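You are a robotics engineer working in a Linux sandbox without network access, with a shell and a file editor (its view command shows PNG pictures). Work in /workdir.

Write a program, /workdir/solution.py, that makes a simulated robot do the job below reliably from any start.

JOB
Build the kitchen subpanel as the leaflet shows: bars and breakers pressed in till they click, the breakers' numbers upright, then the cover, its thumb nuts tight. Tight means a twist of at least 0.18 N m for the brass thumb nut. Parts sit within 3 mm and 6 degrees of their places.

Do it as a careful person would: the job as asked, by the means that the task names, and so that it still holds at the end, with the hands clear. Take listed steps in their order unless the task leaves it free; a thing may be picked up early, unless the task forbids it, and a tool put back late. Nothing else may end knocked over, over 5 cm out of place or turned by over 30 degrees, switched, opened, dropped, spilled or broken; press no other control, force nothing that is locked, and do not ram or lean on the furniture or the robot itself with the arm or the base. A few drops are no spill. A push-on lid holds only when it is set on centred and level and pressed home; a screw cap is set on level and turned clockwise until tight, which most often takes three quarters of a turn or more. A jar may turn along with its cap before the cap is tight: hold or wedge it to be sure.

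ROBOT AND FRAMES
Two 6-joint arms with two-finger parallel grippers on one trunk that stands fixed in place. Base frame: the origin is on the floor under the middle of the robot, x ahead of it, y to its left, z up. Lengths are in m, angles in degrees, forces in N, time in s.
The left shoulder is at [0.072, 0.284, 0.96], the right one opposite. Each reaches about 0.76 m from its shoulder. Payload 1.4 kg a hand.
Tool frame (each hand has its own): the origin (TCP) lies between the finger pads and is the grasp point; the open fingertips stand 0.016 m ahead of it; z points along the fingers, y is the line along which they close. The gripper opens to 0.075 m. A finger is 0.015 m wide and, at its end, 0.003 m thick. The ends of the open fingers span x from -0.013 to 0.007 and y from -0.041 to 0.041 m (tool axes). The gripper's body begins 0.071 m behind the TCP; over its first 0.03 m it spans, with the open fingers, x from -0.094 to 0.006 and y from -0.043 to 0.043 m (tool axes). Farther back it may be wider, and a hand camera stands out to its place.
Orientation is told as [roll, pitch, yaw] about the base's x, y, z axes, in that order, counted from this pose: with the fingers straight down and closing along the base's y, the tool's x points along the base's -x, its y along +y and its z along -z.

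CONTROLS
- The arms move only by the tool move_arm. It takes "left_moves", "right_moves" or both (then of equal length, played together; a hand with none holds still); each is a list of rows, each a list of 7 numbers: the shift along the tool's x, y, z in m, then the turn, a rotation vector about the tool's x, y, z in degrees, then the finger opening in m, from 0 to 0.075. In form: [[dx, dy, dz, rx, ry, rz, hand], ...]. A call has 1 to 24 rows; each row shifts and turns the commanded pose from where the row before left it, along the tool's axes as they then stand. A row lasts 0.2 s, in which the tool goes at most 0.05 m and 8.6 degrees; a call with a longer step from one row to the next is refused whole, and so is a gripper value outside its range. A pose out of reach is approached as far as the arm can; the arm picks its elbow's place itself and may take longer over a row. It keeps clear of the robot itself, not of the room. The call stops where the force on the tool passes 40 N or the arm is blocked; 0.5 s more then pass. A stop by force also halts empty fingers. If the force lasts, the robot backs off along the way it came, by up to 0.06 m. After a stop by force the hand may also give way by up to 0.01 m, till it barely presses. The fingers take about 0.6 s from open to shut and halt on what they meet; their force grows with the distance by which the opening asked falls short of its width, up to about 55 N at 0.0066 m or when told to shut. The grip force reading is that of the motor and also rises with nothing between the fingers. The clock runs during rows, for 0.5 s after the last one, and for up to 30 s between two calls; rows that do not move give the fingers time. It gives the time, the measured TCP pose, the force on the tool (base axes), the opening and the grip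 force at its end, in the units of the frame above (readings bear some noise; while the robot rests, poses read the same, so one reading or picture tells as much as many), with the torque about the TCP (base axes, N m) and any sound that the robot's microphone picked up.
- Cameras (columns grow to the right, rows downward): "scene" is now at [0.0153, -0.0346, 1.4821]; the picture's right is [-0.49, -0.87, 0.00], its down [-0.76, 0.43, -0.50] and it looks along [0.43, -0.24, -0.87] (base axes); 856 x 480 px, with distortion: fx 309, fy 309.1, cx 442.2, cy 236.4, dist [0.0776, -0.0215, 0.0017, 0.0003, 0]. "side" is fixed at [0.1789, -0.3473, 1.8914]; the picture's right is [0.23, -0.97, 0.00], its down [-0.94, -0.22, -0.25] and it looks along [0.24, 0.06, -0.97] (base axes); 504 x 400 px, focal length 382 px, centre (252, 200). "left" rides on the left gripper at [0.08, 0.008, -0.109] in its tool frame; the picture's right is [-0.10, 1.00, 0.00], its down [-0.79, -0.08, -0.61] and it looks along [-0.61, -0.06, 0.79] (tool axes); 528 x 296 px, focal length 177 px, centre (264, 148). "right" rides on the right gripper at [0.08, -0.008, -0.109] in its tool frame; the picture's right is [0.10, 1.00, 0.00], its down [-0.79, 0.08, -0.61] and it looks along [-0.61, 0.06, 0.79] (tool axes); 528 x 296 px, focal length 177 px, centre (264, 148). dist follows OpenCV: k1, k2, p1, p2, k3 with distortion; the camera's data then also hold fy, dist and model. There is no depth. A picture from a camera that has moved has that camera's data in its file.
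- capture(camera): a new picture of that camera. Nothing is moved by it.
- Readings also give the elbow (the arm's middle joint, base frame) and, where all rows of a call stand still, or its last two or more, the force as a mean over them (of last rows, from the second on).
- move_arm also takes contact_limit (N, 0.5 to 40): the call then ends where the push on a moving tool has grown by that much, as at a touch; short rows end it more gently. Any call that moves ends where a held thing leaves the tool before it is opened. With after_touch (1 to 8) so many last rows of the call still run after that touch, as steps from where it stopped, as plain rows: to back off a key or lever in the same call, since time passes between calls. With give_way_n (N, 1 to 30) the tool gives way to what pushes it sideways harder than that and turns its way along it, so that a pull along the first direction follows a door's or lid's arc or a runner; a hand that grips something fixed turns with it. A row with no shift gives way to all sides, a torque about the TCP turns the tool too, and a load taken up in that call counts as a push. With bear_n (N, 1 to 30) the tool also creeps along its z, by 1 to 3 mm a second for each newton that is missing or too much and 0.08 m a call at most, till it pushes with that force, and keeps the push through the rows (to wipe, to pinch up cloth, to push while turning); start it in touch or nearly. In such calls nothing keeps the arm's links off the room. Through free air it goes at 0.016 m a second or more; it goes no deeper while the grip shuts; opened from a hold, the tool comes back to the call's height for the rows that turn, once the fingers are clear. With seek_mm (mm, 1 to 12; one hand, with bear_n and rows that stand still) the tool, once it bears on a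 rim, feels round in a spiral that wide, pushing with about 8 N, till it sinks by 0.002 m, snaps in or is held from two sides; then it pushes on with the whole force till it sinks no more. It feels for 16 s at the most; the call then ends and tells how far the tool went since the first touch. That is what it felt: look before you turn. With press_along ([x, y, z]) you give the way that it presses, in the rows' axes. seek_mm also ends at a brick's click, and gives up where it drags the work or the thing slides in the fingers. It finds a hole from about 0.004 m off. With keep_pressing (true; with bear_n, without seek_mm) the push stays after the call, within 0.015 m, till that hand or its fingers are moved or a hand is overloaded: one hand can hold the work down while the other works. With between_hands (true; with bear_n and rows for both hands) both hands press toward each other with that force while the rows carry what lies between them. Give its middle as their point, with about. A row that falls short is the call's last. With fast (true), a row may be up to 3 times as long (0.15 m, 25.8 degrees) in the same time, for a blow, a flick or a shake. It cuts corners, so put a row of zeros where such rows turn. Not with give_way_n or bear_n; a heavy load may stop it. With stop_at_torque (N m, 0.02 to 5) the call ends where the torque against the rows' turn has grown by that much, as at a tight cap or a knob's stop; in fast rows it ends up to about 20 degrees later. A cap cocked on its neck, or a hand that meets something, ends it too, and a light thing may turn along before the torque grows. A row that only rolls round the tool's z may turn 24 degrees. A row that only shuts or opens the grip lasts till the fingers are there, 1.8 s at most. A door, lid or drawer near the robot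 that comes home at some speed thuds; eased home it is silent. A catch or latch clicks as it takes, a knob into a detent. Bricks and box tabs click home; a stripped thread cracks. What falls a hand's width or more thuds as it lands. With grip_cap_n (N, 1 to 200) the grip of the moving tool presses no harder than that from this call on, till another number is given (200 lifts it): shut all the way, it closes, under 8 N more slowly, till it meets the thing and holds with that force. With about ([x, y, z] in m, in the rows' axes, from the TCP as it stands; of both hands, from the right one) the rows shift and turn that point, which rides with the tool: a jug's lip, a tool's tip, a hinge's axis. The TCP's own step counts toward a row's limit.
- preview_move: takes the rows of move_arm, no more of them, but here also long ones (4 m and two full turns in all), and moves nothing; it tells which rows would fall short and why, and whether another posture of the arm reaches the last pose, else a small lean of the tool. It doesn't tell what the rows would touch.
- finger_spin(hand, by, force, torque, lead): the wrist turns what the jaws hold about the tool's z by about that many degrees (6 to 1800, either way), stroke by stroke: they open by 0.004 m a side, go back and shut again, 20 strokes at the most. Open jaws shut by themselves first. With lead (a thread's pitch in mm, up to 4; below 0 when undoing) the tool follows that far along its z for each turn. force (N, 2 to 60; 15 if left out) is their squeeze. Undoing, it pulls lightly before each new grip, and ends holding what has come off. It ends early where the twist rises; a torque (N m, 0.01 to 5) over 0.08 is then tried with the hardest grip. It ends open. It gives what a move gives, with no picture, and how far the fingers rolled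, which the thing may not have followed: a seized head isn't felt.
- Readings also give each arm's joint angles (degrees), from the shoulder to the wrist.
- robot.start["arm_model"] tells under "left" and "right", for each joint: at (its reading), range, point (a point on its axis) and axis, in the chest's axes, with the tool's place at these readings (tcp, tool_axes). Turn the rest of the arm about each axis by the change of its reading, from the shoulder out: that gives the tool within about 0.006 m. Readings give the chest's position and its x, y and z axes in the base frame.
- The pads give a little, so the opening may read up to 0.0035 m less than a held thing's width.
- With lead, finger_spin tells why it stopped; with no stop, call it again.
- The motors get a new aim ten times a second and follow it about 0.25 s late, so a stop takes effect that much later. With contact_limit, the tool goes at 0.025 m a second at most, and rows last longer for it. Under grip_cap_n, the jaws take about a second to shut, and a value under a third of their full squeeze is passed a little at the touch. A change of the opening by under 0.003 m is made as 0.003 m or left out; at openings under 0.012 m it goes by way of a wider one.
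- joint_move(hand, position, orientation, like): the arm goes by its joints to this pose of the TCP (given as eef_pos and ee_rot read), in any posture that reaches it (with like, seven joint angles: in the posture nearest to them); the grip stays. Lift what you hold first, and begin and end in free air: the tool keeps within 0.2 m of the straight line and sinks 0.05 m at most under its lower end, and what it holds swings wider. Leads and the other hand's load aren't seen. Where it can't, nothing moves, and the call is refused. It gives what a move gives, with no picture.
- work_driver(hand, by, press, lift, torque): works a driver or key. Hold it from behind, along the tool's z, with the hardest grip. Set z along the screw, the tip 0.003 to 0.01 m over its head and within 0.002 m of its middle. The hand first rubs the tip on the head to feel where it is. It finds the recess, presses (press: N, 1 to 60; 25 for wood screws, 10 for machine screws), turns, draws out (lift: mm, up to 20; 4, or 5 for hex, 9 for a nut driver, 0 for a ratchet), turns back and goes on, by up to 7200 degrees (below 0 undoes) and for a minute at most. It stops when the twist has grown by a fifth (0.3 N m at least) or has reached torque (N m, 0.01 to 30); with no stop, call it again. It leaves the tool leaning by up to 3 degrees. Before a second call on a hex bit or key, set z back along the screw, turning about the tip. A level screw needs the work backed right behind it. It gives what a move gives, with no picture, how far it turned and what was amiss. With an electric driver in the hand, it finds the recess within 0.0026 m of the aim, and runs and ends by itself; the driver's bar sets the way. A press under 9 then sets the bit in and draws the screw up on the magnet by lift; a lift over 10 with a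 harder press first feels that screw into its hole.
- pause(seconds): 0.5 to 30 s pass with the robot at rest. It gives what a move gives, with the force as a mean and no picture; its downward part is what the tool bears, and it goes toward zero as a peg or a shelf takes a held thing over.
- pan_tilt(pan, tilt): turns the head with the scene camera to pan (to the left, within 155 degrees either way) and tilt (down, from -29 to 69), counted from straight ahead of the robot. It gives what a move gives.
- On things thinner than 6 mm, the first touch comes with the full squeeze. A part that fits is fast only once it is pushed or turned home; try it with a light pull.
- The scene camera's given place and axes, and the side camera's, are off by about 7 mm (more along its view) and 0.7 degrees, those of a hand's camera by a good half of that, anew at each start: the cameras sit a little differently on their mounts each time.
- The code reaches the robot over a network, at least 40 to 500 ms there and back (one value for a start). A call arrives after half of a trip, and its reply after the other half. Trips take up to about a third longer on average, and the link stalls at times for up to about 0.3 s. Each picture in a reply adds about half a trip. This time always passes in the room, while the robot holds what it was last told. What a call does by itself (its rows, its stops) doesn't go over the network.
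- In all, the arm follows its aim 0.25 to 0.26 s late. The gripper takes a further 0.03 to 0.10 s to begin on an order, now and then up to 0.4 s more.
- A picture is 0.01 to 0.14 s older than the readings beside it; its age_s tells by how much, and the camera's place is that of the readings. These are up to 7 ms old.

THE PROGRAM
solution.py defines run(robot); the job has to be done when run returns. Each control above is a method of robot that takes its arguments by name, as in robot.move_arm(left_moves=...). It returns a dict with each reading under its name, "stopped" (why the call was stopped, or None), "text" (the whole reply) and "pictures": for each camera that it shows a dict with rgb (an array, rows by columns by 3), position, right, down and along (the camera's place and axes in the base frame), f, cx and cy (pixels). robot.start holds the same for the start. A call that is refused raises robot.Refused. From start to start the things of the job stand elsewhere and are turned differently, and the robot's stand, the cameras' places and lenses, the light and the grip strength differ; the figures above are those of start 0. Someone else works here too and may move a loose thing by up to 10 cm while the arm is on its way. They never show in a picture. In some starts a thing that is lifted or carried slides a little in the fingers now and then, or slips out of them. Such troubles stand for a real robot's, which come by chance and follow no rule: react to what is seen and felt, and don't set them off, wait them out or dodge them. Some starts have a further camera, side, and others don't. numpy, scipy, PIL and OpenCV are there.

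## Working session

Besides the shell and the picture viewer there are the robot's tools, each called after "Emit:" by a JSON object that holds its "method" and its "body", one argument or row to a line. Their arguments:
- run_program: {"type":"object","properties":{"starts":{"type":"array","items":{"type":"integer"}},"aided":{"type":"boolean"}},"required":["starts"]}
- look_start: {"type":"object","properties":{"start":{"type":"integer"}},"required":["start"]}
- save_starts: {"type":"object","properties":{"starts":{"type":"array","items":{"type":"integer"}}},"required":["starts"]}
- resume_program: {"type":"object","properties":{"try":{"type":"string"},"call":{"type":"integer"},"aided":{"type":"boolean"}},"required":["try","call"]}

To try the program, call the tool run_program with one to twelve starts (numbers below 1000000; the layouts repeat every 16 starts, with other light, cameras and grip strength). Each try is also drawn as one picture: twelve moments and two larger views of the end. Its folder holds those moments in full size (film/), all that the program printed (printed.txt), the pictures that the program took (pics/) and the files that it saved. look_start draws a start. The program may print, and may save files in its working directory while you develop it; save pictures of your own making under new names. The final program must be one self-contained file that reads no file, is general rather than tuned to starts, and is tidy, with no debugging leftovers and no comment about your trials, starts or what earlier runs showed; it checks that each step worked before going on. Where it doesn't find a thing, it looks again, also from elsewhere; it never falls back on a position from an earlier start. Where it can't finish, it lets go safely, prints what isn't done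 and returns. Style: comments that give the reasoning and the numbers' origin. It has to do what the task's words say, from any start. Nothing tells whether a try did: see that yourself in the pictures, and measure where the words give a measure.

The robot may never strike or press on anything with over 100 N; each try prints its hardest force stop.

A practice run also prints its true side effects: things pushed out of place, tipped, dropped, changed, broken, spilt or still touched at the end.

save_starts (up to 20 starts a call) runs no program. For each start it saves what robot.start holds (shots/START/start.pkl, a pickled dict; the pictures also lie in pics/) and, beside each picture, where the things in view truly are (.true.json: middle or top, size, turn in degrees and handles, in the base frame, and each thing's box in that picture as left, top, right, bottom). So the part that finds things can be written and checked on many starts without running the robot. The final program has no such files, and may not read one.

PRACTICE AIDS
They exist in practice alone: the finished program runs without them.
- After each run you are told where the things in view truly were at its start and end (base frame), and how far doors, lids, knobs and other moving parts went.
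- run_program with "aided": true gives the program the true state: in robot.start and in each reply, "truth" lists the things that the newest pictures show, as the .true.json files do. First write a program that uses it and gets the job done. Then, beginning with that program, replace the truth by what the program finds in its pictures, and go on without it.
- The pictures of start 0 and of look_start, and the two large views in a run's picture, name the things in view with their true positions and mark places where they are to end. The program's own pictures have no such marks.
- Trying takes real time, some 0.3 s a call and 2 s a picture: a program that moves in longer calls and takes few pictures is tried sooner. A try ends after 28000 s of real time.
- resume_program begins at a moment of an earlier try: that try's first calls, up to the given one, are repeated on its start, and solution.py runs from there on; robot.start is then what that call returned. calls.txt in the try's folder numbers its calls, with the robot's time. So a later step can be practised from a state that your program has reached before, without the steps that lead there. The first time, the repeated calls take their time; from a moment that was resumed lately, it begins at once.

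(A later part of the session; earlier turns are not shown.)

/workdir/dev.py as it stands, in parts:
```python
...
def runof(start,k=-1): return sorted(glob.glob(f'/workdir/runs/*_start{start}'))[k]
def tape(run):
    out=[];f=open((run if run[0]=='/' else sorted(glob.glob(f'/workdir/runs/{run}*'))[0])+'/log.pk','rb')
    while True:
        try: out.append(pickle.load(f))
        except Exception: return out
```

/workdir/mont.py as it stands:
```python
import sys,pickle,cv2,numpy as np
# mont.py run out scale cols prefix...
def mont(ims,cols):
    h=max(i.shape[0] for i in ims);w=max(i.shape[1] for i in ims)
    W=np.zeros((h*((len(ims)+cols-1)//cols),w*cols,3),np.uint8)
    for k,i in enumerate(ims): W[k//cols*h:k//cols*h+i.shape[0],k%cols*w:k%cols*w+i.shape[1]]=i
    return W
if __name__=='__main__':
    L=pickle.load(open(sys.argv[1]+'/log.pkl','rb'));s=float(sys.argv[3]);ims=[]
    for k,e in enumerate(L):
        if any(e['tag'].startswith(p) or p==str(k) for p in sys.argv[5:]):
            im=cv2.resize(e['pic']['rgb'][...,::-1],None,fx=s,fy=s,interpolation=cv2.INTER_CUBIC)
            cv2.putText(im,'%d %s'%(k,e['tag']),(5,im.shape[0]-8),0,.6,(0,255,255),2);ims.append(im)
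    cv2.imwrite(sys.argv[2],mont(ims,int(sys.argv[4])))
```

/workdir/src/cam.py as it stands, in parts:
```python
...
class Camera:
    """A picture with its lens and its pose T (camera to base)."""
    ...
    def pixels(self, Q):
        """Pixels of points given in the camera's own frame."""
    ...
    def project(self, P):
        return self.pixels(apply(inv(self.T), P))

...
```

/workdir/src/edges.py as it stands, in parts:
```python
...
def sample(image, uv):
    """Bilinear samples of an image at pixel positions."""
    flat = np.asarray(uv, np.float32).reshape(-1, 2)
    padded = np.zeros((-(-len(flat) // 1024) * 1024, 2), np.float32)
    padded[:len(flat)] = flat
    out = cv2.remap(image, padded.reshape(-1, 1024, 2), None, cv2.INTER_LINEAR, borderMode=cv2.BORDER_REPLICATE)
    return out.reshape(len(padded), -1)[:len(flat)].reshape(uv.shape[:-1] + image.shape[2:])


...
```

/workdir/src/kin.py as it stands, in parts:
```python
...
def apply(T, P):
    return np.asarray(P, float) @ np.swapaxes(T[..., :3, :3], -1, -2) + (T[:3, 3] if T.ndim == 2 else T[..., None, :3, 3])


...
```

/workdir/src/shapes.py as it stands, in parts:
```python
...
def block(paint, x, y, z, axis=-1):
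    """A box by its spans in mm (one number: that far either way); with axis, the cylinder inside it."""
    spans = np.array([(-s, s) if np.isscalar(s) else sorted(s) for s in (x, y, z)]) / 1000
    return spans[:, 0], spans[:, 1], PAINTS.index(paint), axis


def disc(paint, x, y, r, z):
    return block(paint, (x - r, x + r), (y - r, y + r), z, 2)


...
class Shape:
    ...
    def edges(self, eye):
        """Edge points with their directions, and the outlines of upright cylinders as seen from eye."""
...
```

Emit:
{"method": "run_program", "body": {
  "starts": [0,1,2,3,4,5,6,7,9,10,11,12],
  "aided": true
}}

```text
start 0: the program crashed; ended at 54 s after 24 calls; force stops 0; side effects: none; picture: runs/010_start0/film.png
truly, at the start (base frame, m): grey subpanel cover middle [0.526, 0.125, 0.74], turned 6.0 degrees; red breaker middle [0.5, -0.372, 0.764], turned 105.0 degrees; blue breaker middle [0.447, -0.464, 0.764], turned -73.0 degrees; white breaker middle [0.373, -0.651, 0.742], turned -12.0 degrees; wide green breaker middle [0.569, -0.47, 0.755], turned 85.0 degrees; red breaker middle [0.338, -0.259, 0.742], turned 161.0 degrees; red breaker middle [0.46, -0.553, 0.764], turned -22.0 degrees; blue breaker middle [0.377, -0.571, 0.764], turned -86.0 degrees; white breaker middle [0.697, -0.538, 0.742], turned -59.0 degrees; blue breaker middle [0.58, -0.593, 0.742], turned 129.0 degrees; short neutral bar middle [0.549, -0.029, 0.737], turned 3.0 degrees; short neutral bar middle [0.423, -0.206, 0.742], turned -86.0 degrees; long brass ground bar middle [0.358, -0.111, 0.737], turned -171.0 degrees; brass thumb nut middle [0.416, -0.062, 0.738], turned -89.0 degrees; brass thumb nut middle [0.362, -0.027, 0.738], turned 17.0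 degrees; brass thumb nut middle [0.693, -0.303, 0.738], turned -153.0 degrees
truly, at the end (base frame, m): grey subpanel cover middle [0.526, 0.125, 0.74], turned 6.0 degrees; red breaker middle [0.5, -0.372, 0.764], turned 105.0 degrees; blue breaker middle [0.447, -0.464, 0.764], turned -73.0 degrees; white breaker middle [0.373, -0.651, 0.742], turned -12.0 degrees; wide green breaker middle [0.569, -0.47, 0.755], turned 85.0 degrees; red breaker middle [0.338, -0.259, 0.742], turned 161.0 degrees; red breaker middle [0.46, -0.553, 0.764], turned -22.0 degrees; blue breaker middle [0.377, -0.571, 0.764], turned -86.0 degrees; white breaker middle [0.697, -0.538, 0.742], turned -59.0 degrees; blue breaker middle [0.58, -0.593, 0.742], turned 129.0 degrees; short neutral bar middle [0.549, -0.029, 0.737], turned 3.0 degrees; short neutral bar middle [0.423, -0.206, 0.742], turned -86.0 degrees; long brass ground bar middle [0.358, -0.111, 0.737], turned -171.0 degrees; brass thumb nut middle [0.416, -0.062, 0.738], turned -89.0 degrees; brass thumb nut middle [0.362, -0.027, 0.738], turned 17.0 degrees; brass thumb nut middle [0.693, -0.303, 0.738], turned -153.0 degrees
Traceback (most recent call last):
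  File "solution.py", line 50, in run
    f=Fit(c,[(BOX,B)],[0],[],np.diag([.015]*3+[.04]*3) if k==0 else np.diag([.006]*3+[.02]*3),.73)
  File "/workdir/src/edges.py", line 123, in __init__
    e = Edges(cam, self.things, tracked, bench)
  File "/workdir/src/edges.py", line 29, in __init__
    ok[ok] = sample(cam.hidden, uv[ok]) == 0
             ~~~~~~^^^^^^^^^^^^^^^^^^^^
  File "/workdir/src/edges.py", line 9, in sample
    out = cv2.remap(image, padded.reshape(-1, 1024, 2), None, cv2.INTER_LINEAR, borderMode=cv2.BORDER_REPLICATE)
cv2.error: OpenCV(4.12.0) /io/opencv/modules/imgproc/src/imgwarp.cpp:1703: error: (-215:Assertion failed) !_map1.empty() in function 'remap'

start 1: the program ran to its end; ended at 105 s after 54 calls; force stops 0; side effects: none; picture: runs/010_start1/film.png
truly, at the start (base frame, m): grey subpanel cover middle [0.517, 0.306, 0.74], turned 0.0 degrees; red breaker middle [0.501, -0.222, 0.742], turned 66.0 degrees; blue breaker middle [0.47, -0.399, 0.742], turned -66.0 degrees; white breaker middle [0.616, -0.375, 0.742], turned 147.0 degrees; wide green breaker middle [0.716, -0.079, 0.755], turned -20.0 degrees; red breaker middle [0.321, -0.164, 0.742], turned -18.0 degrees; red breaker middle [0.391, -0.27, 0.742], turned 93.0 degrees; blue breaker middle [0.38, -0.335, 0.764], turned -88.0 degrees; white breaker middle [0.355, -0.399, 0.742], turned -54.0 degrees; blue breaker middle [0.669, -0.238, 0.742], turned -77.0 degrees; short neutral bar middle [0.351, 0.073, 0.737], turned -62.0 degrees; short neutral bar middle [0.425, -0.002, 0.737], turned 92.0 degrees; long brass ground bar middle [0.416, 0.106, 0.737], turned 82.0 degrees; brass thumb nut middle [0.32, 0.188, 0.738], turned -46.0 degrees; brass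 thumb nut middle [0.379, -0.026, 0.738], turned 85.0 degrees; brass thumb nut middle [0.418, -0.167, 0.738], turned -94.0 degrees
truly, at the end (base frame, m): grey subpanel cover middle [0.517, 0.306, 0.74], turned 0.0 degrees; red breaker middle [0.501, -0.222, 0.742], turned 66.0 degrees; blue breaker middle [0.47, -0.399, 0.742], turned -66.0 degrees; white breaker middle [0.616, -0.375, 0.742], turned 147.0 degrees; wide green breaker middle [0.716, -0.079, 0.755], turned -20.0 degrees; red breaker middle [0.321, -0.164, 0.742], turned -18.0 degrees; red breaker middle [0.391, -0.27, 0.742], turned 93.0 degrees; blue breaker middle [0.38, -0.335, 0.764], turned -88.0 degrees; white breaker middle [0.355, -0.399, 0.742], turned -54.0 degrees; blue breaker middle [0.669, -0.238, 0.742], turned -77.0 degrees; short neutral bar middle [0.351, 0.073, 0.737], turned -62.0 degrees; short neutral bar middle [0.425, -0.002, 0.737], turned 92.0 degrees; long brass ground bar middle [0.416, 0.106, 0.737], turned 82.0 degrees; brass thumb nut middle [0.32, 0.188, 0.738], turned -46.0 degrees; brass thumb nut middle [0.379, -0.026, 0.738], turned 85.0 degrees; brass thumb nut middle [0.418, -0.167, 0.738], turned -94.0 degrees
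box 0.546 0.013 0.5 sh 0.74 | 13 10 5 4 3 3 3 | 17 5 5 1 1 4 3? 0?

start 2: the program ran to its end; ended at 109 s after 54 calls; force stops 0; side effects: none; picture: runs/010_start2/film.png
truly, at the start (base frame, m): grey subpanel cover middle [0.529, 0.315, 0.74], turned 11.0 degrees; red breaker middle [0.688, -0.309, 0.742], turned 147.0 degrees; blue breaker middle [0.639, -0.459, 0.742], turned -14.0 degrees; white breaker middle [0.475, -0.263, 0.742], turned -18.0 degrees; wide green breaker middle [0.509, -0.374, 0.755], turned -156.0 degrees; red breaker middle [0.403, -0.205, 0.742], turned -18.0 degrees; red breaker middle [0.664, -0.192, 0.742], turned 117.0 degrees; blue breaker middle [0.574, -0.239, 0.742], turned -176.0 degrees; white breaker middle [0.347, -0.299, 0.742], turned -69.0 degrees; blue breaker middle [0.394, -0.469, 0.742], turned 84.0 degrees; short neutral bar middle [0.423, 0.13, 0.742], turned -95.0 degrees; short neutral bar middle [0.4, 0.034, 0.742], turned -55.0 degrees; long brass ground bar middle [0.403, -0.091, 0.742], turned -93.0 degrees; brass thumb nut middle [0.36, 0.139, 0.738], turned 156.0 degrees; brass thumb nut middle [0.351, -0.052, 0.738], turned -157.0 degrees; brass thumb nut middle [0.331, 0.082, 0.738], turned 110.0 degrees
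truly, at the end (base frame, m): grey subpanel cover middle [0.529, 0.315, 0.74], turned 11.0 degrees; red breaker middle [0.688, -0.309, 0.742], turned 147.0 degrees; blue breaker middle [0.639, -0.459, 0.742], turned -14.0 degrees; white breaker middle [0.475, -0.263, 0.742], turned -18.0 degrees; wide green breaker middle [0.509, -0.374, 0.755], turned -156.0 degrees; red breaker middle [0.403, -0.205, 0.742], turned -18.0 degrees; red breaker middle [0.664, -0.192, 0.742], turned 117.0 degrees; blue breaker middle [0.574, -0.239, 0.742], turned -176.0 degrees; white breaker middle [0.347, -0.299, 0.742], turned -69.0 degrees; blue breaker middle [0.394, -0.469, 0.742], turned 84.0 degrees; short neutral bar middle [0.423, 0.13, 0.742], turned -95.0 degrees; short neutral bar middle [0.4, 0.034, 0.742], turned -55.0 degrees; long brass ground bar middle [0.403, -0.091, 0.742], turned -93.0 degrees; brass thumb nut middle [0.36, 0.139, 0.738], turned 156.0 degrees; brass thumb nut middle [0.351, -0.052, 0.738], turned -157.0 degrees; brass thumb nut middle [0.331, 0.082, 0.738], turned 110.0 degrees
box 0.541 0.006 -0.2 sh 0.75 | 10 4 4 2 5 3 4 | 9 3 10 4 6 5 2? 0?

start 3: the program ran to its end; ended at 122 s after 55 calls; force stops 0; side effects: none; picture: runs/010_start3/film.png
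truly, at the start (base frame, m): grey subpanel cover middle [0.455, 0.233, 0.74], turned 178.0 degrees; red breaker middle [0.576, -0.412, 0.764], turned -93.0 degrees; blue breaker middle [0.622, -0.527, 0.742], turned 156.0 degrees; white breaker middle [0.362, -0.487, 0.742], turned 93.0 degrees; wide green breaker middle [0.575, -0.331, 0.755], turned 82.0 degrees; red breaker middle [0.35, -0.355, 0.742], turned 126.0 degrees; red breaker middle [0.685, -0.408, 0.742], turned -18.0 degrees; blue breaker middle [0.439, -0.474, 0.742], turned -177.0 degrees; white breaker middle [0.465, -0.359, 0.742], turned -41.0 degrees; blue breaker middle [0.497, -0.531, 0.742], turned -87.0 degrees; short neutral bar middle [0.735, -0.095, 0.737], turned 103.0 degrees; short neutral bar middle [0.381, 0.004, 0.737], turned 43.0 degrees; long brass ground bar middle [0.383, -0.25, 0.737], turned 26.0 degrees; brass thumb nut middle [0.567, 0.093, 0.738], turned -10.0 degrees; brass thumb nut middle [0.423, 0.096, 0.738], turned -93.0 degrees; brass thumb nut middle [0.395, -0.169, 0.738], turned 64.0 degrees
truly, at the end (base frame, m): grey subpanel cover middle [0.455, 0.233, 0.74], turned 178.0 degrees; red breaker middle [0.576, -0.412, 0.764], turned -93.0 degrees; blue breaker middle [0.622, -0.527, 0.742], turned 156.0 degrees; white breaker middle [0.362, -0.487, 0.742], turned 93.0 degrees; wide green breaker middle [0.575, -0.331, 0.755], turned 82.0 degrees; red breaker middle [0.35, -0.355, 0.742], turned 126.0 degrees; red breaker middle [0.685, -0.408, 0.742], turned -18.0 degrees; blue breaker middle [0.439, -0.474, 0.742], turned -177.0 degrees; white breaker middle [0.465, -0.359, 0.742], turned -41.0 degrees; blue breaker middle [0.497, -0.531, 0.742],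 turned -87.0 degrees; short neutral bar middle [0.735, -0.095, 0.737], turned 103.0 degrees; short neutral bar middle [0.381, 0.004, 0.737], turned 43.0 degrees; long brass ground bar middle [0.383, -0.25, 0.737], turned 26.0 degrees; brass thumb nut middle [0.567, 0.093, 0.738], turned -10.0 degrees; brass thumb nut middle [0.423, 0.096, 0.738], turned -93.0 degrees; brass thumb nut middle [0.395, -0.169, 0.738], turned 64.0 degrees
box 0.547 -0.110 -0.1 sh 0.74 | 20 20 3 3 3 9 7 | 13 9 8 3 1 5 1? 2?

start 4: the program ran to its end; ended at 113 s after 56 calls; force stops 0; side effects: none; picture: runs/010_start4/film.png
truly, at the start (base frame, m): grey subpanel cover middle [0.575, 0.229, 0.74], turned 4.0 degrees; red breaker middle [0.367, -0.461, 0.742], turned -160.0 degrees; blue breaker middle [0.498, -0.347, 0.742], turned 163.0 degrees; white breaker middle [0.474, -0.269, 0.764], turned -87.0 degrees; wide green breaker middle [0.708, -0.257, 0.755], turned 78.0 degrees; red breaker middle [0.565, -0.455, 0.742], turned 6.0 degrees; red breaker middle [0.449, -0.464, 0.742], turned 5.0 degrees; blue breaker middle [0.584, -0.254, 0.742], turned 20.0 degrees; white breaker middle [0.367, -0.34, 0.742], turned -155.0 degrees; blue breaker middle [0.631, -0.366, 0.764], turned -84.0 degrees; short neutral bar middle [0.422, 0.063, 0.742], turned -98.0 degrees; short neutral bar middle [0.414, -0.047, 0.737], turned 44.0 degrees; long brass ground bar middle [0.411, -0.177, 0.737], turned 127.0 degrees; brass thumb nut middle [0.349, 0.047, 0.738], turned -163.0 degrees; brass thumb nut middle [0.346, -0.007, 0.738], turned 164.0 degrees; brass thumb nut middle [0.345, -0.093, 0.738], turned -44.0 degrees
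truly, at the end (base frame, m): grey subpanel cover middle [0.575, 0.229, 0.74], turned 4.0 degrees; red breaker middle [0.367, -0.461, 0.742], turned -160.0 degrees; blue breaker middle [0.498, -0.347, 0.742], turned 163.0 degrees; white breaker middle [0.474, -0.269, 0.764], turned -87.0 degrees; wide green breaker middle [0.708, -0.257, 0.755], turned 78.0 degrees; red breaker middle [0.565, -0.455, 0.742], turned 6.0 degrees; red breaker middle [0.449, -0.464, 0.742], turned 5.0 degrees; blue breaker middle [0.584, -0.254, 0.742], turned 20.0 degrees; white breaker middle [0.367, -0.34, 0.742], turned -155.0 degrees; blue breaker middle [0.631, -0.366, 0.764], turned -84.0 degrees; short neutral bar middle [0.422, 0.063, 0.742], turned -98.0 degrees; short neutral bar middle [0.414, -0.047, 0.737], turned 44.0 degrees; long brass ground bar middle [0.411, -0.177, 0.737], turned 127.0 degrees; brass thumb nut middle [0.349, 0.047, 0.738], turned -163.0 degrees; brass thumb nut middle [0.346, -0.007, 0.738], turned 164.0 degrees; brass thumb nut middle [0.345, -0.093, 0.738], turned -44.0 degrees
box 0.564 -0.059 0.3 sh 0.76 | 17 7 3 3 3 2 6 | 36 15 5 8 6 3? 3? 0?

start 5: the program ran to its end; ended at 95 s after 54 calls; force stops 0; side effects: none; picture: runs/010_start5/film.png
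truly, at the start (base frame, m): grey subpanel cover middle [0.566, 0.296, 0.74], turned -13.0 degrees; red breaker middle [0.733, -0.074, 0.742], turned 0.0 degrees; blue breaker middle [0.517, -0.42, 0.742], turned -79.0 degrees; white breaker middle [0.72, -0.357, 0.742], turned -124.0 degrees; wide green breaker middle [0.378, -0.209, 0.755], turned 73.0 degrees; red breaker middle [0.432, -0.447, 0.764], turned 12.0 degrees; red breaker middle [0.375, -0.419, 0.742], turned -85.0 degrees; blue breaker middle [0.472, -0.312, 0.742], turned 81.0 degrees; white breaker middle [0.616, -0.304, 0.742], turned -127.0 degrees; blue breaker middle [0.717, -0.204, 0.742], turned 136.0 degrees; short neutral bar middle [0.385, 0.091, 0.742], turned -94.0 degrees; short neutral bar middle [0.423, 0.058, 0.737], turned 91.0 degrees; long brass ground bar middle [0.4, -0.068, 0.742], turned -81.0 degrees; brass thumb nut middle [0.347, 0.059, 0.738], turned -92.0 degrees; brass thumb nut middle [0.551, -0.214, 0.738], turned 80.0 degrees; brass thumb nut middle [0.351, -0.05, 0.738], turned -92.0 degrees
truly, at the end (base frame, m): grey subpanel cover middle [0.566, 0.296, 0.74], turned -13.0 degrees; red breaker middle [0.733, -0.074, 0.742], turned 0.0 degrees; blue breaker middle [0.517, -0.42, 0.742], turned -79.0 degrees; white breaker middle [0.72, -0.357, 0.742], turned -124.0 degrees; wide green breaker middle [0.378, -0.209, 0.755], turned 73.0 degrees; red breaker middle [0.432, -0.447, 0.764], turned 12.0 degrees; red breaker middle [0.375, -0.419, 0.742], turned -85.0 degrees; blue breaker middle [0.472, -0.312, 0.742], turned 81.0 degrees; white breaker middle [0.616, -0.304, 0.742], turned -127.0 degrees; blue breaker middle [0.717, -0.204, 0.742], turned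 136.0 degrees; short neutral bar middle [0.385, 0.091, 0.742], turned -94.0 degrees; short neutral bar middle [0.423, 0.058, 0.737], turned 91.0 degrees; long brass ground bar middle [0.4, -0.068, 0.742], turned -81.0 degrees; brass thumb nut middle [0.347, 0.059, 0.738], turned -92.0 degrees; brass thumb nut middle [0.551, -0.214, 0.738], turned 80.0 degrees; brass thumb nut middle [0.351, -0.05, 0.738], turned -92.0 degrees
box 0.537 -0.003 0.0 sh 0.73 | 11 8 11 3 6 2 6 | 12 8 7 5 7 4 3? 0?

start 6: the program crashed; ended at 113 s after 50 calls; force stops 0; side effects: none; picture: runs/010_start6/film.png
truly, at the start (base frame, m): grey subpanel cover middle [0.577, 0.307, 0.74], turned 1.0 degrees; red breaker middle [0.708, -0.412, 0.742], turned 43.0 degrees; blue breaker middle [0.585, -0.341, 0.764], turned -94.0 degrees; white breaker middle [0.699, -0.173, 0.742], turned -86.0 degrees; wide green breaker middle [0.582, -0.225, 0.755], turned -179.0 degrees; red breaker middle [0.357, -0.287, 0.742], turned 88.0 degrees; red breaker middle [0.455, -0.31, 0.764], turned -101.0 degrees; blue breaker middle [0.462, -0.225, 0.742], turned -97.0 degrees; white breaker middle [0.473, -0.404, 0.742], turned 65.0 degrees; blue breaker middle [0.729, -0.295, 0.742], turned -174.0 degrees; short neutral bar middle [0.398, 0.106, 0.742], turned -92.0 degrees; short neutral bar middle [0.393, -0.064, 0.737], turned 11.0 degrees; long brass ground bar middle [0.383, -0.16, 0.737], turned -160.0 degrees; brass thumb nut middle [0.386, 0.22, 0.738], turned 86.0 degrees; brass thumb nut middle [0.341, 0.081, 0.738], turned 81.0 degrees; brass thumb nut middle [0.512, -0.169, 0.738], turned -156.0 degrees
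truly, at the end (base frame, m): grey subpanel cover middle [0.577, 0.307, 0.74], turned 1.0 degrees; red breaker middle [0.708, -0.412, 0.742], turned 43.0 degrees; blue breaker middle [0.585, -0.341, 0.764], turned -94.0 degrees; white breaker middle [0.699, -0.173, 0.742], turned -86.0 degrees; wide green breaker middle [0.582, -0.225, 0.755], turned -179.0 degrees; red breaker middle [0.357, -0.287, 0.742], turned 88.0 degrees; red breaker middle [0.455, -0.31, 0.764], turned -101.0 degrees; blue breaker middle [0.462, -0.225, 0.742], turned -97.0 degrees; white breaker middle [0.473, -0.404, 0.742], turned 65.0 degrees; blue breaker middle [0.729, -0.295, 0.742], turned -174.0 degrees; short neutral bar middle [0.398, 0.106, 0.742], turned -92.0 degrees; short neutral bar middle [0.393, -0.064, 0.737], turned 11.0 degrees; long brass ground bar middle [0.383, -0.16, 0.737], turned -160.0 degrees; brass thumb nut middle [0.386, 0.22, 0.738], turned 86.0 degrees; brass thumb nut middle [0.341, 0.081, 0.738], turned 81.0 degrees; brass thumb nut middle [0.512, -0.169, 0.738], turned -156.0 degrees
Traceback (most recent call last):
  File "solution.py", line 50, in run
    f=Fit(c,[(BOX,B)],[0],[],np.diag([.015]*3+[.04]*3) if k==0 else np.diag([.006]*3+[.02]*3),.73)
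  File "/workdir/src/edges.py", line 123, in __init__
    e = Edges(cam, self.things, tracked, bench)
  File "/workdir/src/edges.py", line 29, in __init__
    ok[ok] = sample(cam.hidden, uv[ok]) == 0
             ~~~~~~^^^^^^^^^^^^^^^^^^^^
  File "/workdir/src/edges.py", line 9, in sample
    out = cv2.remap(image, padded.reshape(-1, 1024, 2), None, cv2.INTER_LINEAR, borderMode=cv2.BORDER_REPLICATE)
cv2.error: OpenCV(4.12.0) /io/opencv/modules/imgproc/src/imgwarp.cpp:1703: error: (-215:Assertion failed) !_map1.empty() in function 'remap'

start 7: the program ran to its end; ended at 114 s after 55 calls; force stops 0; side effects: none; picture: runs/010_start7/film.png
truly, at the start (base frame, m): grey subpanel cover middle [0.472, 0.41, 0.74], turned -2.0 degrees; red breaker middle [0.489, -0.331, 0.764], turned -1.0 degrees; blue breaker middle [0.354, -0.328, 0.742], turned -25.0 degrees; white breaker middle [0.695, -0.29, 0.742], turned -68.0 degrees; wide green breaker middle [0.568, -0.1, 0.764], turned -100.0 degrees; red breaker middle [0.441, -0.33, 0.742], turned 136.0 degrees; red breaker middle [0.478, -0.166, 0.764], turned -83.0 degrees; blue breaker middle [0.427, -0.23, 0.742], turned -94.0 degrees; white breaker middle [0.584, -0.327, 0.742], turned 85.0 degrees; blue breaker middle [0.687, -0.177, 0.742], turned 79.0 degrees; short neutral bar middle [0.425, 0.093, 0.737], turned -92.0 degrees; short neutral bar middle [0.697, -0.081, 0.737], turned 8.0 degrees; long brass ground bar middle [0.446, -0.092, 0.737], turned 167.0 degrees; brass thumb nut middle [0.343, 0.008, 0.738], turned -58.0 degrees; brass thumb nut middle [0.366, 0.081, 0.738], turned -78.0 degrees; brass thumb nut middle [0.341, -0.173, 0.738], turned 22.0 degrees
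truly, at the end (base frame, m): grey subpanel cover middle [0.472, 0.41, 0.74], turned -2.0 degrees; red breaker middle [0.489, -0.331, 0.764], turned -1.0 degrees; blue breaker middle [0.354, -0.328, 0.742], turned -25.0 degrees; white breaker middle [0.695, -0.29, 0.742], turned -68.0 degrees; wide green breaker middle [0.568, -0.1, 0.764], turned -100.0 degrees; red breaker middle [0.441, -0.33, 0.742], turned 136.0 degrees; red breaker middle [0.478, -0.166, 0.764], turned -83.0 degrees; blue breaker middle [0.427, -0.23, 0.742], turned -94.0 degrees; white breaker middle [0.584, -0.327, 0.742], turned 85.0 degrees; blue breaker middle [0.687, -0.177, 0.742], turned 79.0 degrees; short neutral bar middle [0.425, 0.093, 0.737], turned -92.0 degrees; short neutral bar middle [0.697, -0.081, 0.737], turned 8.0 degrees; long brass ground bar middle [0.446, -0.092, 0.737], turned 167.0 degrees; brass thumb nut middle [0.343, 0.008, 0.738], turned -58.0 degrees; brass thumb nut middle [0.366, 0.081, 0.738], turned -78.0 degrees; brass thumb nut middle [0.341, -0.173, 0.738], turned 22.0 degrees
box 0.543 0.106 -0.2 sh 0.68 | 7 18 4 10 9 11 5 | 25 7 3 2 0 3 1? 0?

start 9: the program ran to its end; ended at 95 s after 52 calls; force stops 0; side effects: none; picture: runs/010_start9/film.png
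truly, at the start (base frame, m): grey subpanel cover middle [0.558, 0.541, 0.74], turned -18.0 degrees; red breaker middle [0.625, 0.012, 0.742], turned -97.0 degrees; blue breaker middle [0.462, -0.088, 0.742], turned 91.0 degrees; white breaker middle [0.635, -0.092, 0.742], turned 14.0 degrees; wide green breaker middle [0.497, 0.003, 0.755], turned 87.0 degrees; red breaker middle [0.325, -0.185, 0.742], turned -81.0 degrees; red breaker middle [0.4, 0.03, 0.742], turned -3.0 degrees; blue breaker middle [0.274, 0.075, 0.742], turned -174.0 degrees; white breaker middle [0.309, -0.031, 0.742], turned 0.0 degrees; blue breaker middle [0.56, -0.227, 0.742], turned 117.0 degrees; short neutral bar middle [0.341, 0.391, 0.737], turned -58.0 degrees; short neutral bar middle [0.632, 0.201, 0.737], turned 105.0 degrees; long brass ground bar middle [0.365, 0.276, 0.737], turned 66.0 degrees; brass thumb nut middle [0.287, 0.468, 0.738], turned -24.0 degrees; brass thumb nut middle [0.279, 0.23, 0.738], turned 172.0 degrees; brass thumb nut middle [0.502, 0.078, 0.738], turned -81.0 degrees
truly, at the end (base frame, m): grey subpanel cover middle [0.558, 0.541, 0.74], turned -18.0 degrees; red breaker middle [0.625, 0.012, 0.742], turned -97.0 degrees; blue breaker middle [0.462, -0.088, 0.742], turned 91.0 degrees; white breaker middle [0.635, -0.092, 0.742], turned 14.0 degrees; wide green breaker middle [0.497, 0.003, 0.755], turned 87.0 degrees; red breaker middle [0.325, -0.185, 0.742], turned -81.0 degrees; red breaker middle [0.4, 0.03, 0.742], turned -3.0 degrees; blue breaker middle [0.274, 0.075, 0.742], turned -174.0 degrees; white breaker middle [0.309, -0.031, 0.742], turned 0.0 degrees; blue breaker middle [0.56, -0.227, 0.742], turned 117.0 degrees;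 short neutral bar middle [0.341, 0.391, 0.737], turned -58.0 degrees; short neutral bar middle [0.632, 0.201, 0.737], turned 105.0 degrees; long brass ground bar middle [0.365, 0.276, 0.737], turned 66.0 degrees; brass thumb nut middle [0.287, 0.468, 0.738], turned -24.0 degrees; brass thumb nut middle [0.279, 0.23, 0.738], turned 172.0 degrees; brass thumb nut middle [0.502, 0.078, 0.738], turned -81.0 degrees
box 0.493 0.244 -0.4 sh 0.64 | 13 4 4 5 2 3 4 | 12 9 7 6 4 6 2? 0?

start 10: the program crashed; ended at 54 s after 23 calls; force stops 0; side effects: none; picture: runs/010_start10/film.png
truly, at the start (base frame, m): grey subpanel cover middle [0.596, 0.221, 0.74], turned -6.0 degrees; red breaker middle [0.662, -0.5, 0.742], turned 170.0 degrees; blue breaker middle [0.5, -0.38, 0.742], turned -66.0 degrees; white breaker middle [0.519, -0.305, 0.742], turned -137.0 degrees; wide green breaker middle [0.72, -0.348, 0.755], turned -140.0 degrees; red breaker middle [0.391, -0.552, 0.742], turned 116.0 degrees; red breaker middle [0.715, -0.217, 0.742], turned 148.0 degrees; blue breaker middle [0.365, -0.275, 0.742], turned 143.0 degrees; white breaker middle [0.387, -0.438, 0.742], turned -29.0 degrees; blue breaker middle [0.511, -0.494, 0.742], turned 139.0 degrees; short neutral bar middle [0.414, 0.046, 0.742], turned -81.0 degrees; short neutral bar middle [0.403, -0.072, 0.737], turned -132.0 degrees; long brass ground bar middle [0.414, -0.174, 0.742], turned -91.0 degrees; brass thumb nut middle [0.365, 0.001, 0.738], turned 33.0 degrees; brass thumb nut middle [0.336, -0.057, 0.738], turned -85.0 degrees; brass thumb nut middle [0.32, -0.104, 0.738], turned -147.0 degrees
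truly, at the end (base frame, m): grey subpanel cover middle [0.596, 0.221, 0.74], turned -6.0 degrees; red breaker middle [0.662, -0.5, 0.742], turned 170.0 degrees; blue breaker middle [0.5, -0.38, 0.742], turned -66.0 degrees; white breaker middle [0.519, -0.305, 0.742], turned -137.0 degrees; wide green breaker middle [0.72, -0.348, 0.755], turned -140.0 degrees; red breaker middle [0.391, -0.552, 0.742], turned 116.0 degrees; red breaker middle [0.715, -0.217, 0.742], turned 148.0 degrees; blue breaker middle [0.365, -0.275, 0.742], turned 143.0 degrees; white breaker middle [0.387, -0.438, 0.742], turned -29.0 degrees; blue breaker middle [0.511, -0.494, 0.742], turned 139.0 degrees; short neutral bar middle [0.414, 0.046, 0.742], turned -81.0 degrees; short neutral bar middle [0.403, -0.072, 0.737], turned -132.0 degrees; long brass ground bar middle [0.414, -0.174, 0.742], turned -91.0 degrees; brass thumb nut middle [0.365, 0.001, 0.738], turned 33.0 degrees; brass thumb nut middle [0.336, -0.057, 0.738], turned -85.0 degrees; brass thumb nut middle [0.32, -0.104, 0.738], turned -147.0 degrees
Traceback (most recent call last):
  File "solution.py", line 50, in run
    f=Fit(c,[(BOX,B)],[0],[],np.diag([.015]*3+[.04]*3) if k==0 else np.diag([.006]*3+[.02]*3),.73)
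  File "/workdir/src/edges.py", line 123, in __init__
    e = Edges(cam, self.things, tracked, bench)
  File "/workdir/src/edges.py", line 29, in __init__
    ok[ok] = sample(cam.hidden, uv[ok]) == 0
             ~~~~~~^^^^^^^^^^^^^^^^^^^^
  File "/workdir/src/edges.py", line 9, in sample
    out = cv2.remap(image, padded.reshape(-1, 1024, 2), None, cv2.INTER_LINEAR, borderMode=cv2.BORDER_REPLICATE)
cv2.error: OpenCV(4.12.0) /io/opencv/modules/imgproc/src/imgwarp.cpp:1703: error: (-215:Assertion failed) !_map1.empty() in function 'remap'

start 11: the program crashed; ended at 106 s after 50 calls; force stops 0; side effects: none; picture: runs/010_start11/film.png
truly, at the start (base frame, m): grey subpanel cover middle [0.53, 0.295, 0.74], turned 18.0 degrees; red breaker middle [0.693, -0.343, 0.764], turned -113.0 degrees; blue breaker middle [0.49, -0.294, 0.742], turned 171.0 degrees; white breaker middle [0.498, -0.216, 0.764], turned -79.0 degrees; wide green breaker middle [0.599, -0.216, 0.764], turned -85.0 degrees; red breaker middle [0.5, -0.401, 0.742], turned -92.0 degrees; red breaker middle [0.611, -0.441, 0.742], turned -77.0 degrees; blue breaker middle [0.378, -0.408, 0.742], turned -156.0 degrees; white breaker middle [0.413, -0.105, 0.742], turned -178.0 degrees; blue breaker middle [0.598, -0.309, 0.764], turned -113.0 degrees; short neutral bar middle [0.326, 0.037, 0.737], turned 116.0 degrees; short neutral bar middle [0.378, 0.106, 0.737], turned 169.0 degrees; long brass ground bar middle [0.72, -0.131, 0.737], turned 119.0 degrees; brass thumb nut middle [0.411, -0.201, 0.738], turned -40.0 degrees; brass thumb nut middle [0.34, -0.029, 0.738], turned 93.0 degrees; brass thumb nut middle [0.395, -0.26, 0.738], turned -48.0 degrees
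truly, at the end (base frame, m): grey subpanel cover middle [0.53, 0.295, 0.74], turned 18.0 degrees; red breaker middle [0.693, -0.343, 0.764], turned -113.0 degrees; blue breaker middle [0.49, -0.294, 0.742], turned 171.0 degrees; white breaker middle [0.498, -0.216, 0.764], turned -79.0 degrees; wide green breaker middle [0.599, -0.216, 0.764], turned -85.0 degrees; red breaker middle [0.5, -0.401, 0.742], turned -92.0 degrees; red breaker middle [0.611, -0.441, 0.742], turned -77.0 degrees; blue breaker middle [0.378, -0.408, 0.742], turned -156.0 degrees; white breaker middle [0.413, -0.105, 0.742], turned -178.0 degrees; blue breaker middle [0.598, -0.309, 0.764], turned -113.0 degrees; short neutral bar middle [0.326, 0.037, 0.737], turned 116.0 degrees; short neutral bar middle [0.378, 0.106, 0.737], turned 169.0 degrees; long brass ground bar middle [0.72, -0.131, 0.737], turned 119.0 degrees; brass thumb nut middle [0.411, -0.201, 0.738], turned -40.0 degrees; brass thumb nut middle [0.34, -0.029, 0.738], turned 93.0 degrees; brass thumb nut middle [0.395, -0.26, 0.738], turned -48.0 degrees
Traceback (most recent call last):
  File "solution.py", line 50, in run
    f=Fit(c,[(BOX,B)],[0],[],np.diag([.015]*3+[.04]*3) if k==0 else np.diag([.006]*3+[.02]*3),.73)
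  File "/workdir/src/edges.py", line 123, in __init__
    e = Edges(cam, self.things, tracked, bench)
  File "/workdir/src/edges.py", line 29, in __init__
    ok[ok] = sample(cam.hidden, uv[ok]) == 0
             ~~~~~~^^^^^^^^^^^^^^^^^^^^
  File "/workdir/src/edges.py", line 9, in sample
    out = cv2.remap(image, padded.reshape(-1, 1024, 2), None, cv2.INTER_LINEAR, borderMode=cv2.BORDER_REPLICATE)
cv2.error: OpenCV(4.12.0) /io/opencv/modules/imgproc/src/imgwarp.cpp:1703: error: (-215:Assertion failed) !_map1.empty() in function 'remap'

start 12: the program crashed; ended at 94 s after 50 calls; force stops 0; side effects: none; picture: runs/010_start12/film.png
truly, at the start (base frame, m): grey subpanel cover middle [0.493, 0.314, 0.74], turned 1.0 degrees; red breaker middle [0.501, -0.294, 0.742], turned -111.0 degrees; blue breaker middle [0.383, -0.263, 0.764], turned -91.0 degrees; white breaker middle [0.489, -0.21, 0.742], turned -164.0 degrees; wide green breaker middle [0.685, -0.214, 0.755], turned 123.0 degrees; red breaker middle [0.38, -0.22, 0.764], turned -92.0 degrees; red breaker middle [0.311, -0.377, 0.742], turned -176.0 degrees; blue breaker middle [0.486, -0.414, 0.742], turned 26.0 degrees; white breaker middle [0.632, -0.44, 0.742], turned -54.0 degrees; blue breaker middle [0.384, -0.339, 0.742], turned -24.0 degrees; short neutral bar middle [0.391, 0.161, 0.737], turned 167.0 degrees; short neutral bar middle [0.412, -0.004, 0.742], turned -108.0 degrees; long brass ground bar middle [0.345, -0.021, 0.737], turned 64.0 degrees; brass thumb nut middle [0.364, 0.065, 0.738], turned -123.0 degrees; brass thumb nut middle [0.335, -0.168, 0.738], turned 171.0 degrees; brass thumb nut middle [0.318, 0.141, 0.738], turned 97.0 degrees
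truly, at the end (base frame, m): grey subpanel cover middle [0.493, 0.314, 0.74], turned 1.0 degrees; red breaker middle [0.501, -0.294, 0.742], turned -111.0 degrees; blue breaker middle [0.383, -0.263, 0.764], turned -91.0 degrees; white breaker middle [0.489, -0.21, 0.742], turned -164.0 degrees; wide green breaker middle [0.685, -0.214, 0.755], turned 123.0 degrees; red breaker middle [0.38, -0.22, 0.764], turned -92.0 degrees; red breaker middle [0.311, -0.377, 0.742], turned -176.0 degrees; blue breaker middle [0.486, -0.414, 0.742], turned 26.0 degrees; white breaker middle [0.632, -0.44, 0.742], turned -54.0 degrees; blue breaker middle [0.384, -0.339, 0.742], turned -24.0 degrees; short neutral bar middle [0.391, 0.161, 0.737], turned 167.0 degrees; short neutral bar middle [0.412, -0.004, 0.742], turned -108.0 degrees; long brass ground bar middle [0.345, -0.021, 0.737], turned 64.0 degrees; brass thumb nut middle [0.364, 0.065, 0.738], turned -123.0 degrees; brass thumb nut middle [0.335, -0.168, 0.738], turned 171.0 degrees; brass thumb nut middle [0.318, 0.141, 0.738], turned 97.0 degrees
Traceback (most recent call last):
  File "solution.py", line 50, in run
    f=Fit(c,[(BOX,B)],[0],[],np.diag([.015]*3+[.04]*3) if k==0 else np.diag([.006]*3+[.02]*3),.73)
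  File "/workdir/src/edges.py", line 123, in __init__
    e = Edges(cam, self.things, tracked, bench)
  File "/workdir/src/edges.py", line 29, in __init__
    ok[ok] = sample(cam.hidden, uv[ok]) == 0
             ~~~~~~^^^^^^^^^^^^^^^^^^^^
  File "/workdir/src/edges.py", line 9, in sample
    out = cv2.remap(image, padded.reshape(-1, 1024, 2), None, cv2.INTER_LINEAR, borderMode=cv2.BORDER_REPLICATE)
cv2.error: OpenCV(4.12.0) /io/opencv/modules/imgproc/src/imgwarp.cpp:1703: error: (-215:Assertion failed) !_map1.empty() in function 'remap'
```

```bash
cd /workdir && python - <<'E'
s=open('src/edges.py').read()
s=s.replace("(-(-len(flat) // 1024) * 1024, 2)","((len(flat) // 1024 + 1) * 1024, 2)")
open('src/edges.py','w').write(s)
E
cat > t1.py <<'E'
from dev import *
ims=[]
for s in range(13):
    L=tape(runof(s));B=[e for e in L if e['call']=='box'][0]['T'];H=[e for e in L if e.get('cam')=='scene']
    Y,X=np.meshgrid(np.arange(.75,-.85,-.0025),np.arange(.3,-.3,-.0025));P=np.stack([X+B[0,3],Y+B[1,3],X*0+.73],-1)
    c=Camera(H[2]['pic']);im=sample(c.image,c.project(P))[...,::-1];im=(255*(im/255)**.8).astype('uint8').copy()
    cv2.putText(im,'%d %.3f %.3f'%(s,B[0,3],B[1,3]),(5,232),0,.6,(0,255,255),2);ims.append(im)
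cv2.imwrite('v/a.png',mont(ims,3))
E
python t1.py
```

```text
(no output)
```

View /workdir/v/a.png

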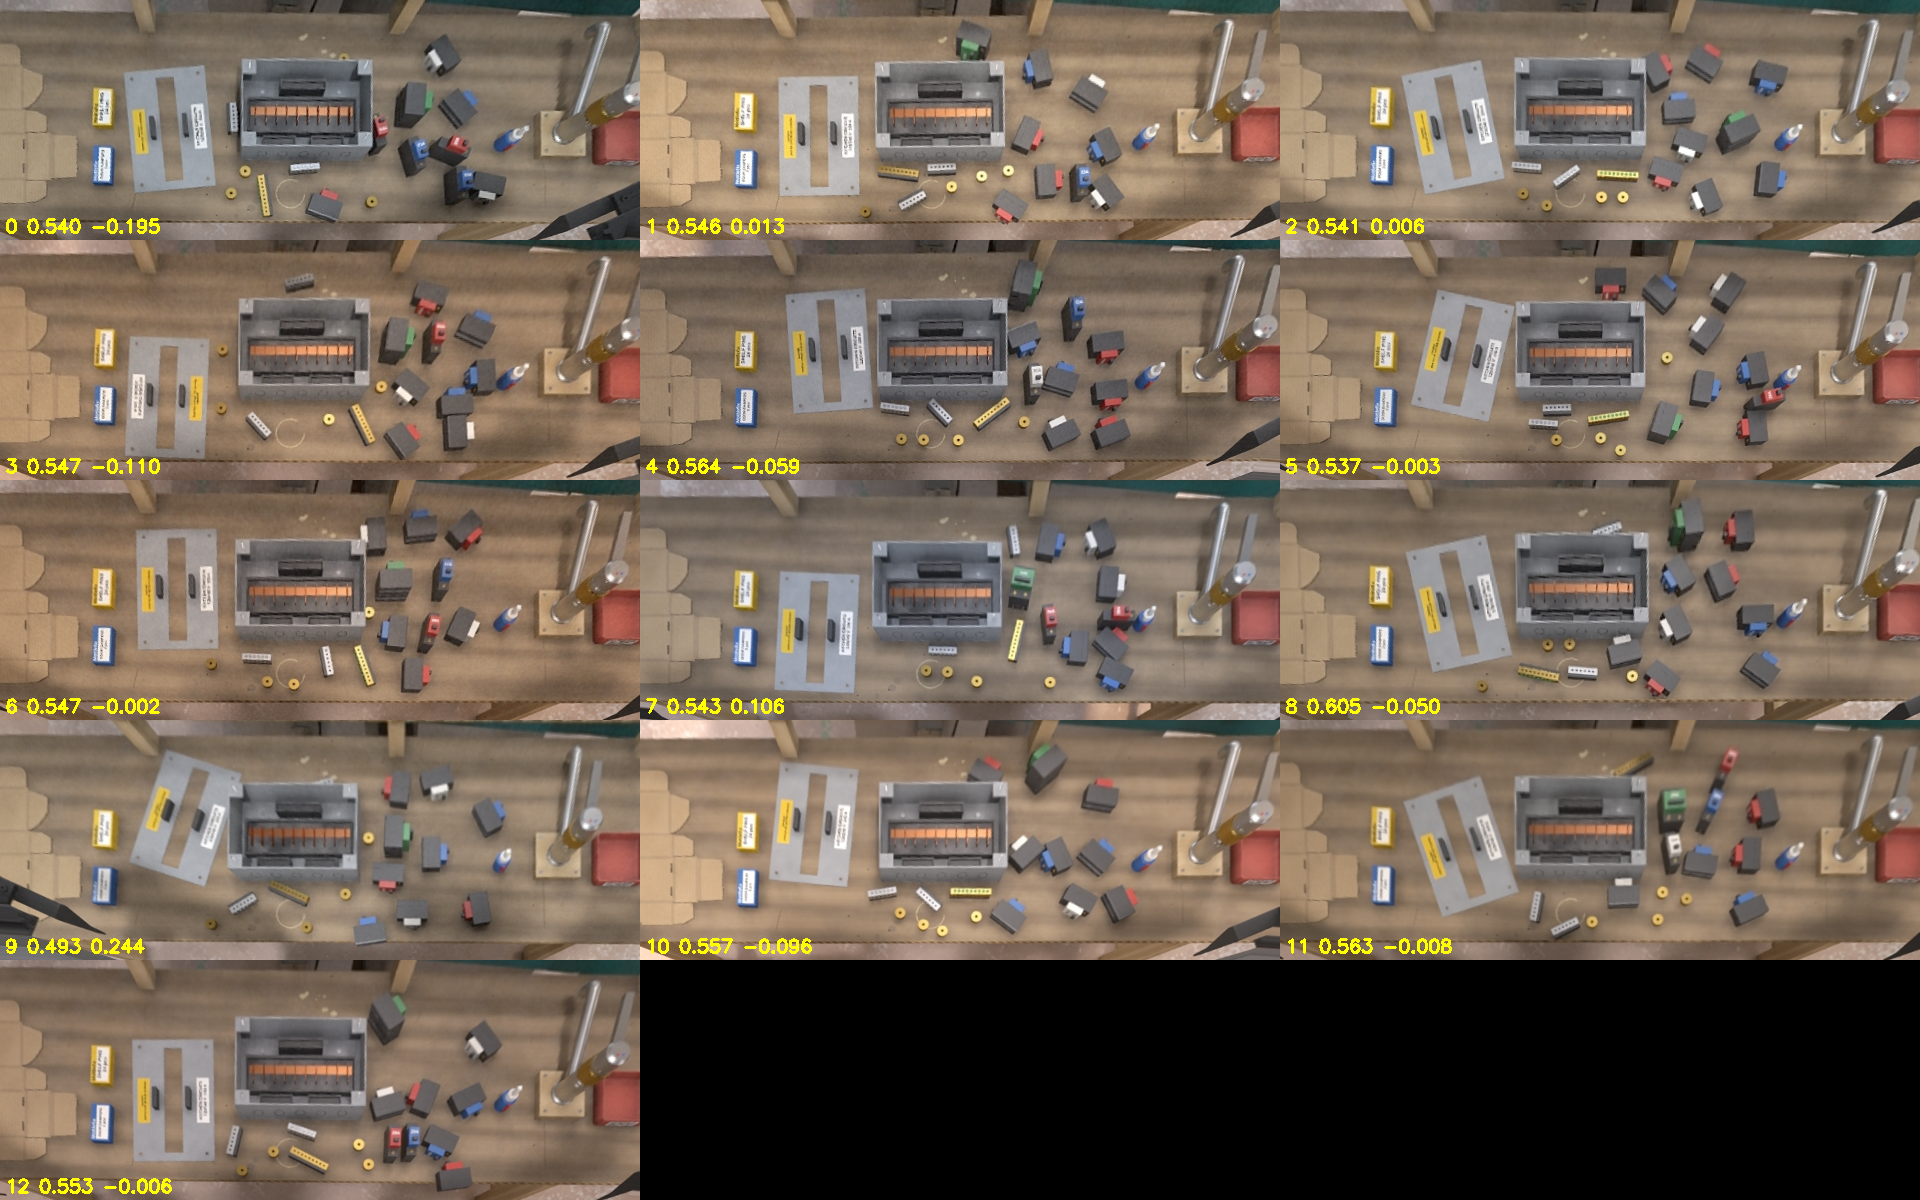

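```bash
cd /workdir && cat > t1.py <<'E'
from dev import *
F=[block('wood',(200,330),(-900,900),(92,112)) if 0 else block('bench',(200,330),(-900,900),(92,112)),
 block('bench',(200,240),(-262,-222),(0,112)),block('bench',(200,240),(358,398),(0,112)),
 block('bench',(200,320),(-255,175),(112,390)),
 disc('blue',-80,-490,16,(0,60)),disc('white',-80,-490,8,(60,100)),
 block('bench',(-115,-5),(-695,-585),(0,18)),disc('tin',-60,-640,28,(18,210)),block('tin',(-60,110),(-655,-625),(100,230)),
 block('yellow',(-20,65),(480,530),(0,25)),block('blue',(-165,-75),(478,528),(0,25)),block('bench',(-250,240),(-900,900),(-20,0))]
def drawb(c,B,s=2):
    im=cv2.resize(c.rgb[...,::-1],None,fx=s,fy=s,interpolation=cv2.INTER_CUBIC)
    for lo,hi,_,_ in F:
        C=np.array([[x,y,z] for x in(lo[0],hi[0]) for y in(lo[1],hi[1]) for z in(lo[2],hi[2])])
        for i in range(8):
            for j in(1,2,4):
                if not i&j:
                    P=apply(B,np.linspace(C[i],C[i|j],60));Q=apply(inv(c.T),P);u=c.pixels(Q)[Q[:,2]>.05]
                    if len(u)>1: cv2.polylines(im,[np.clip(u*s,-5e3,5e3).astype(np.int32)],False,(0,255,0),1)
    return im
ims=[]
L=tape(runof(7));B=[e for e in L if e['call']=='box'][0]['T']
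P=[e for e in L if e['call']=='capture'];Fi=[e for e in L if e['call']=='fit'];H=[e for e in P if e['cam']!='scene' and e['tag']!='narrow']
for k in (4,12,13,14):
    c=Camera(H[k]['pic']);c.T=Fi[k]['T'];ims.append(drawb(c,B,1.7))
cv2.imwrite('v/a.png',mont(ims,2))
E
python t1.py
```

```text
(no output)
```

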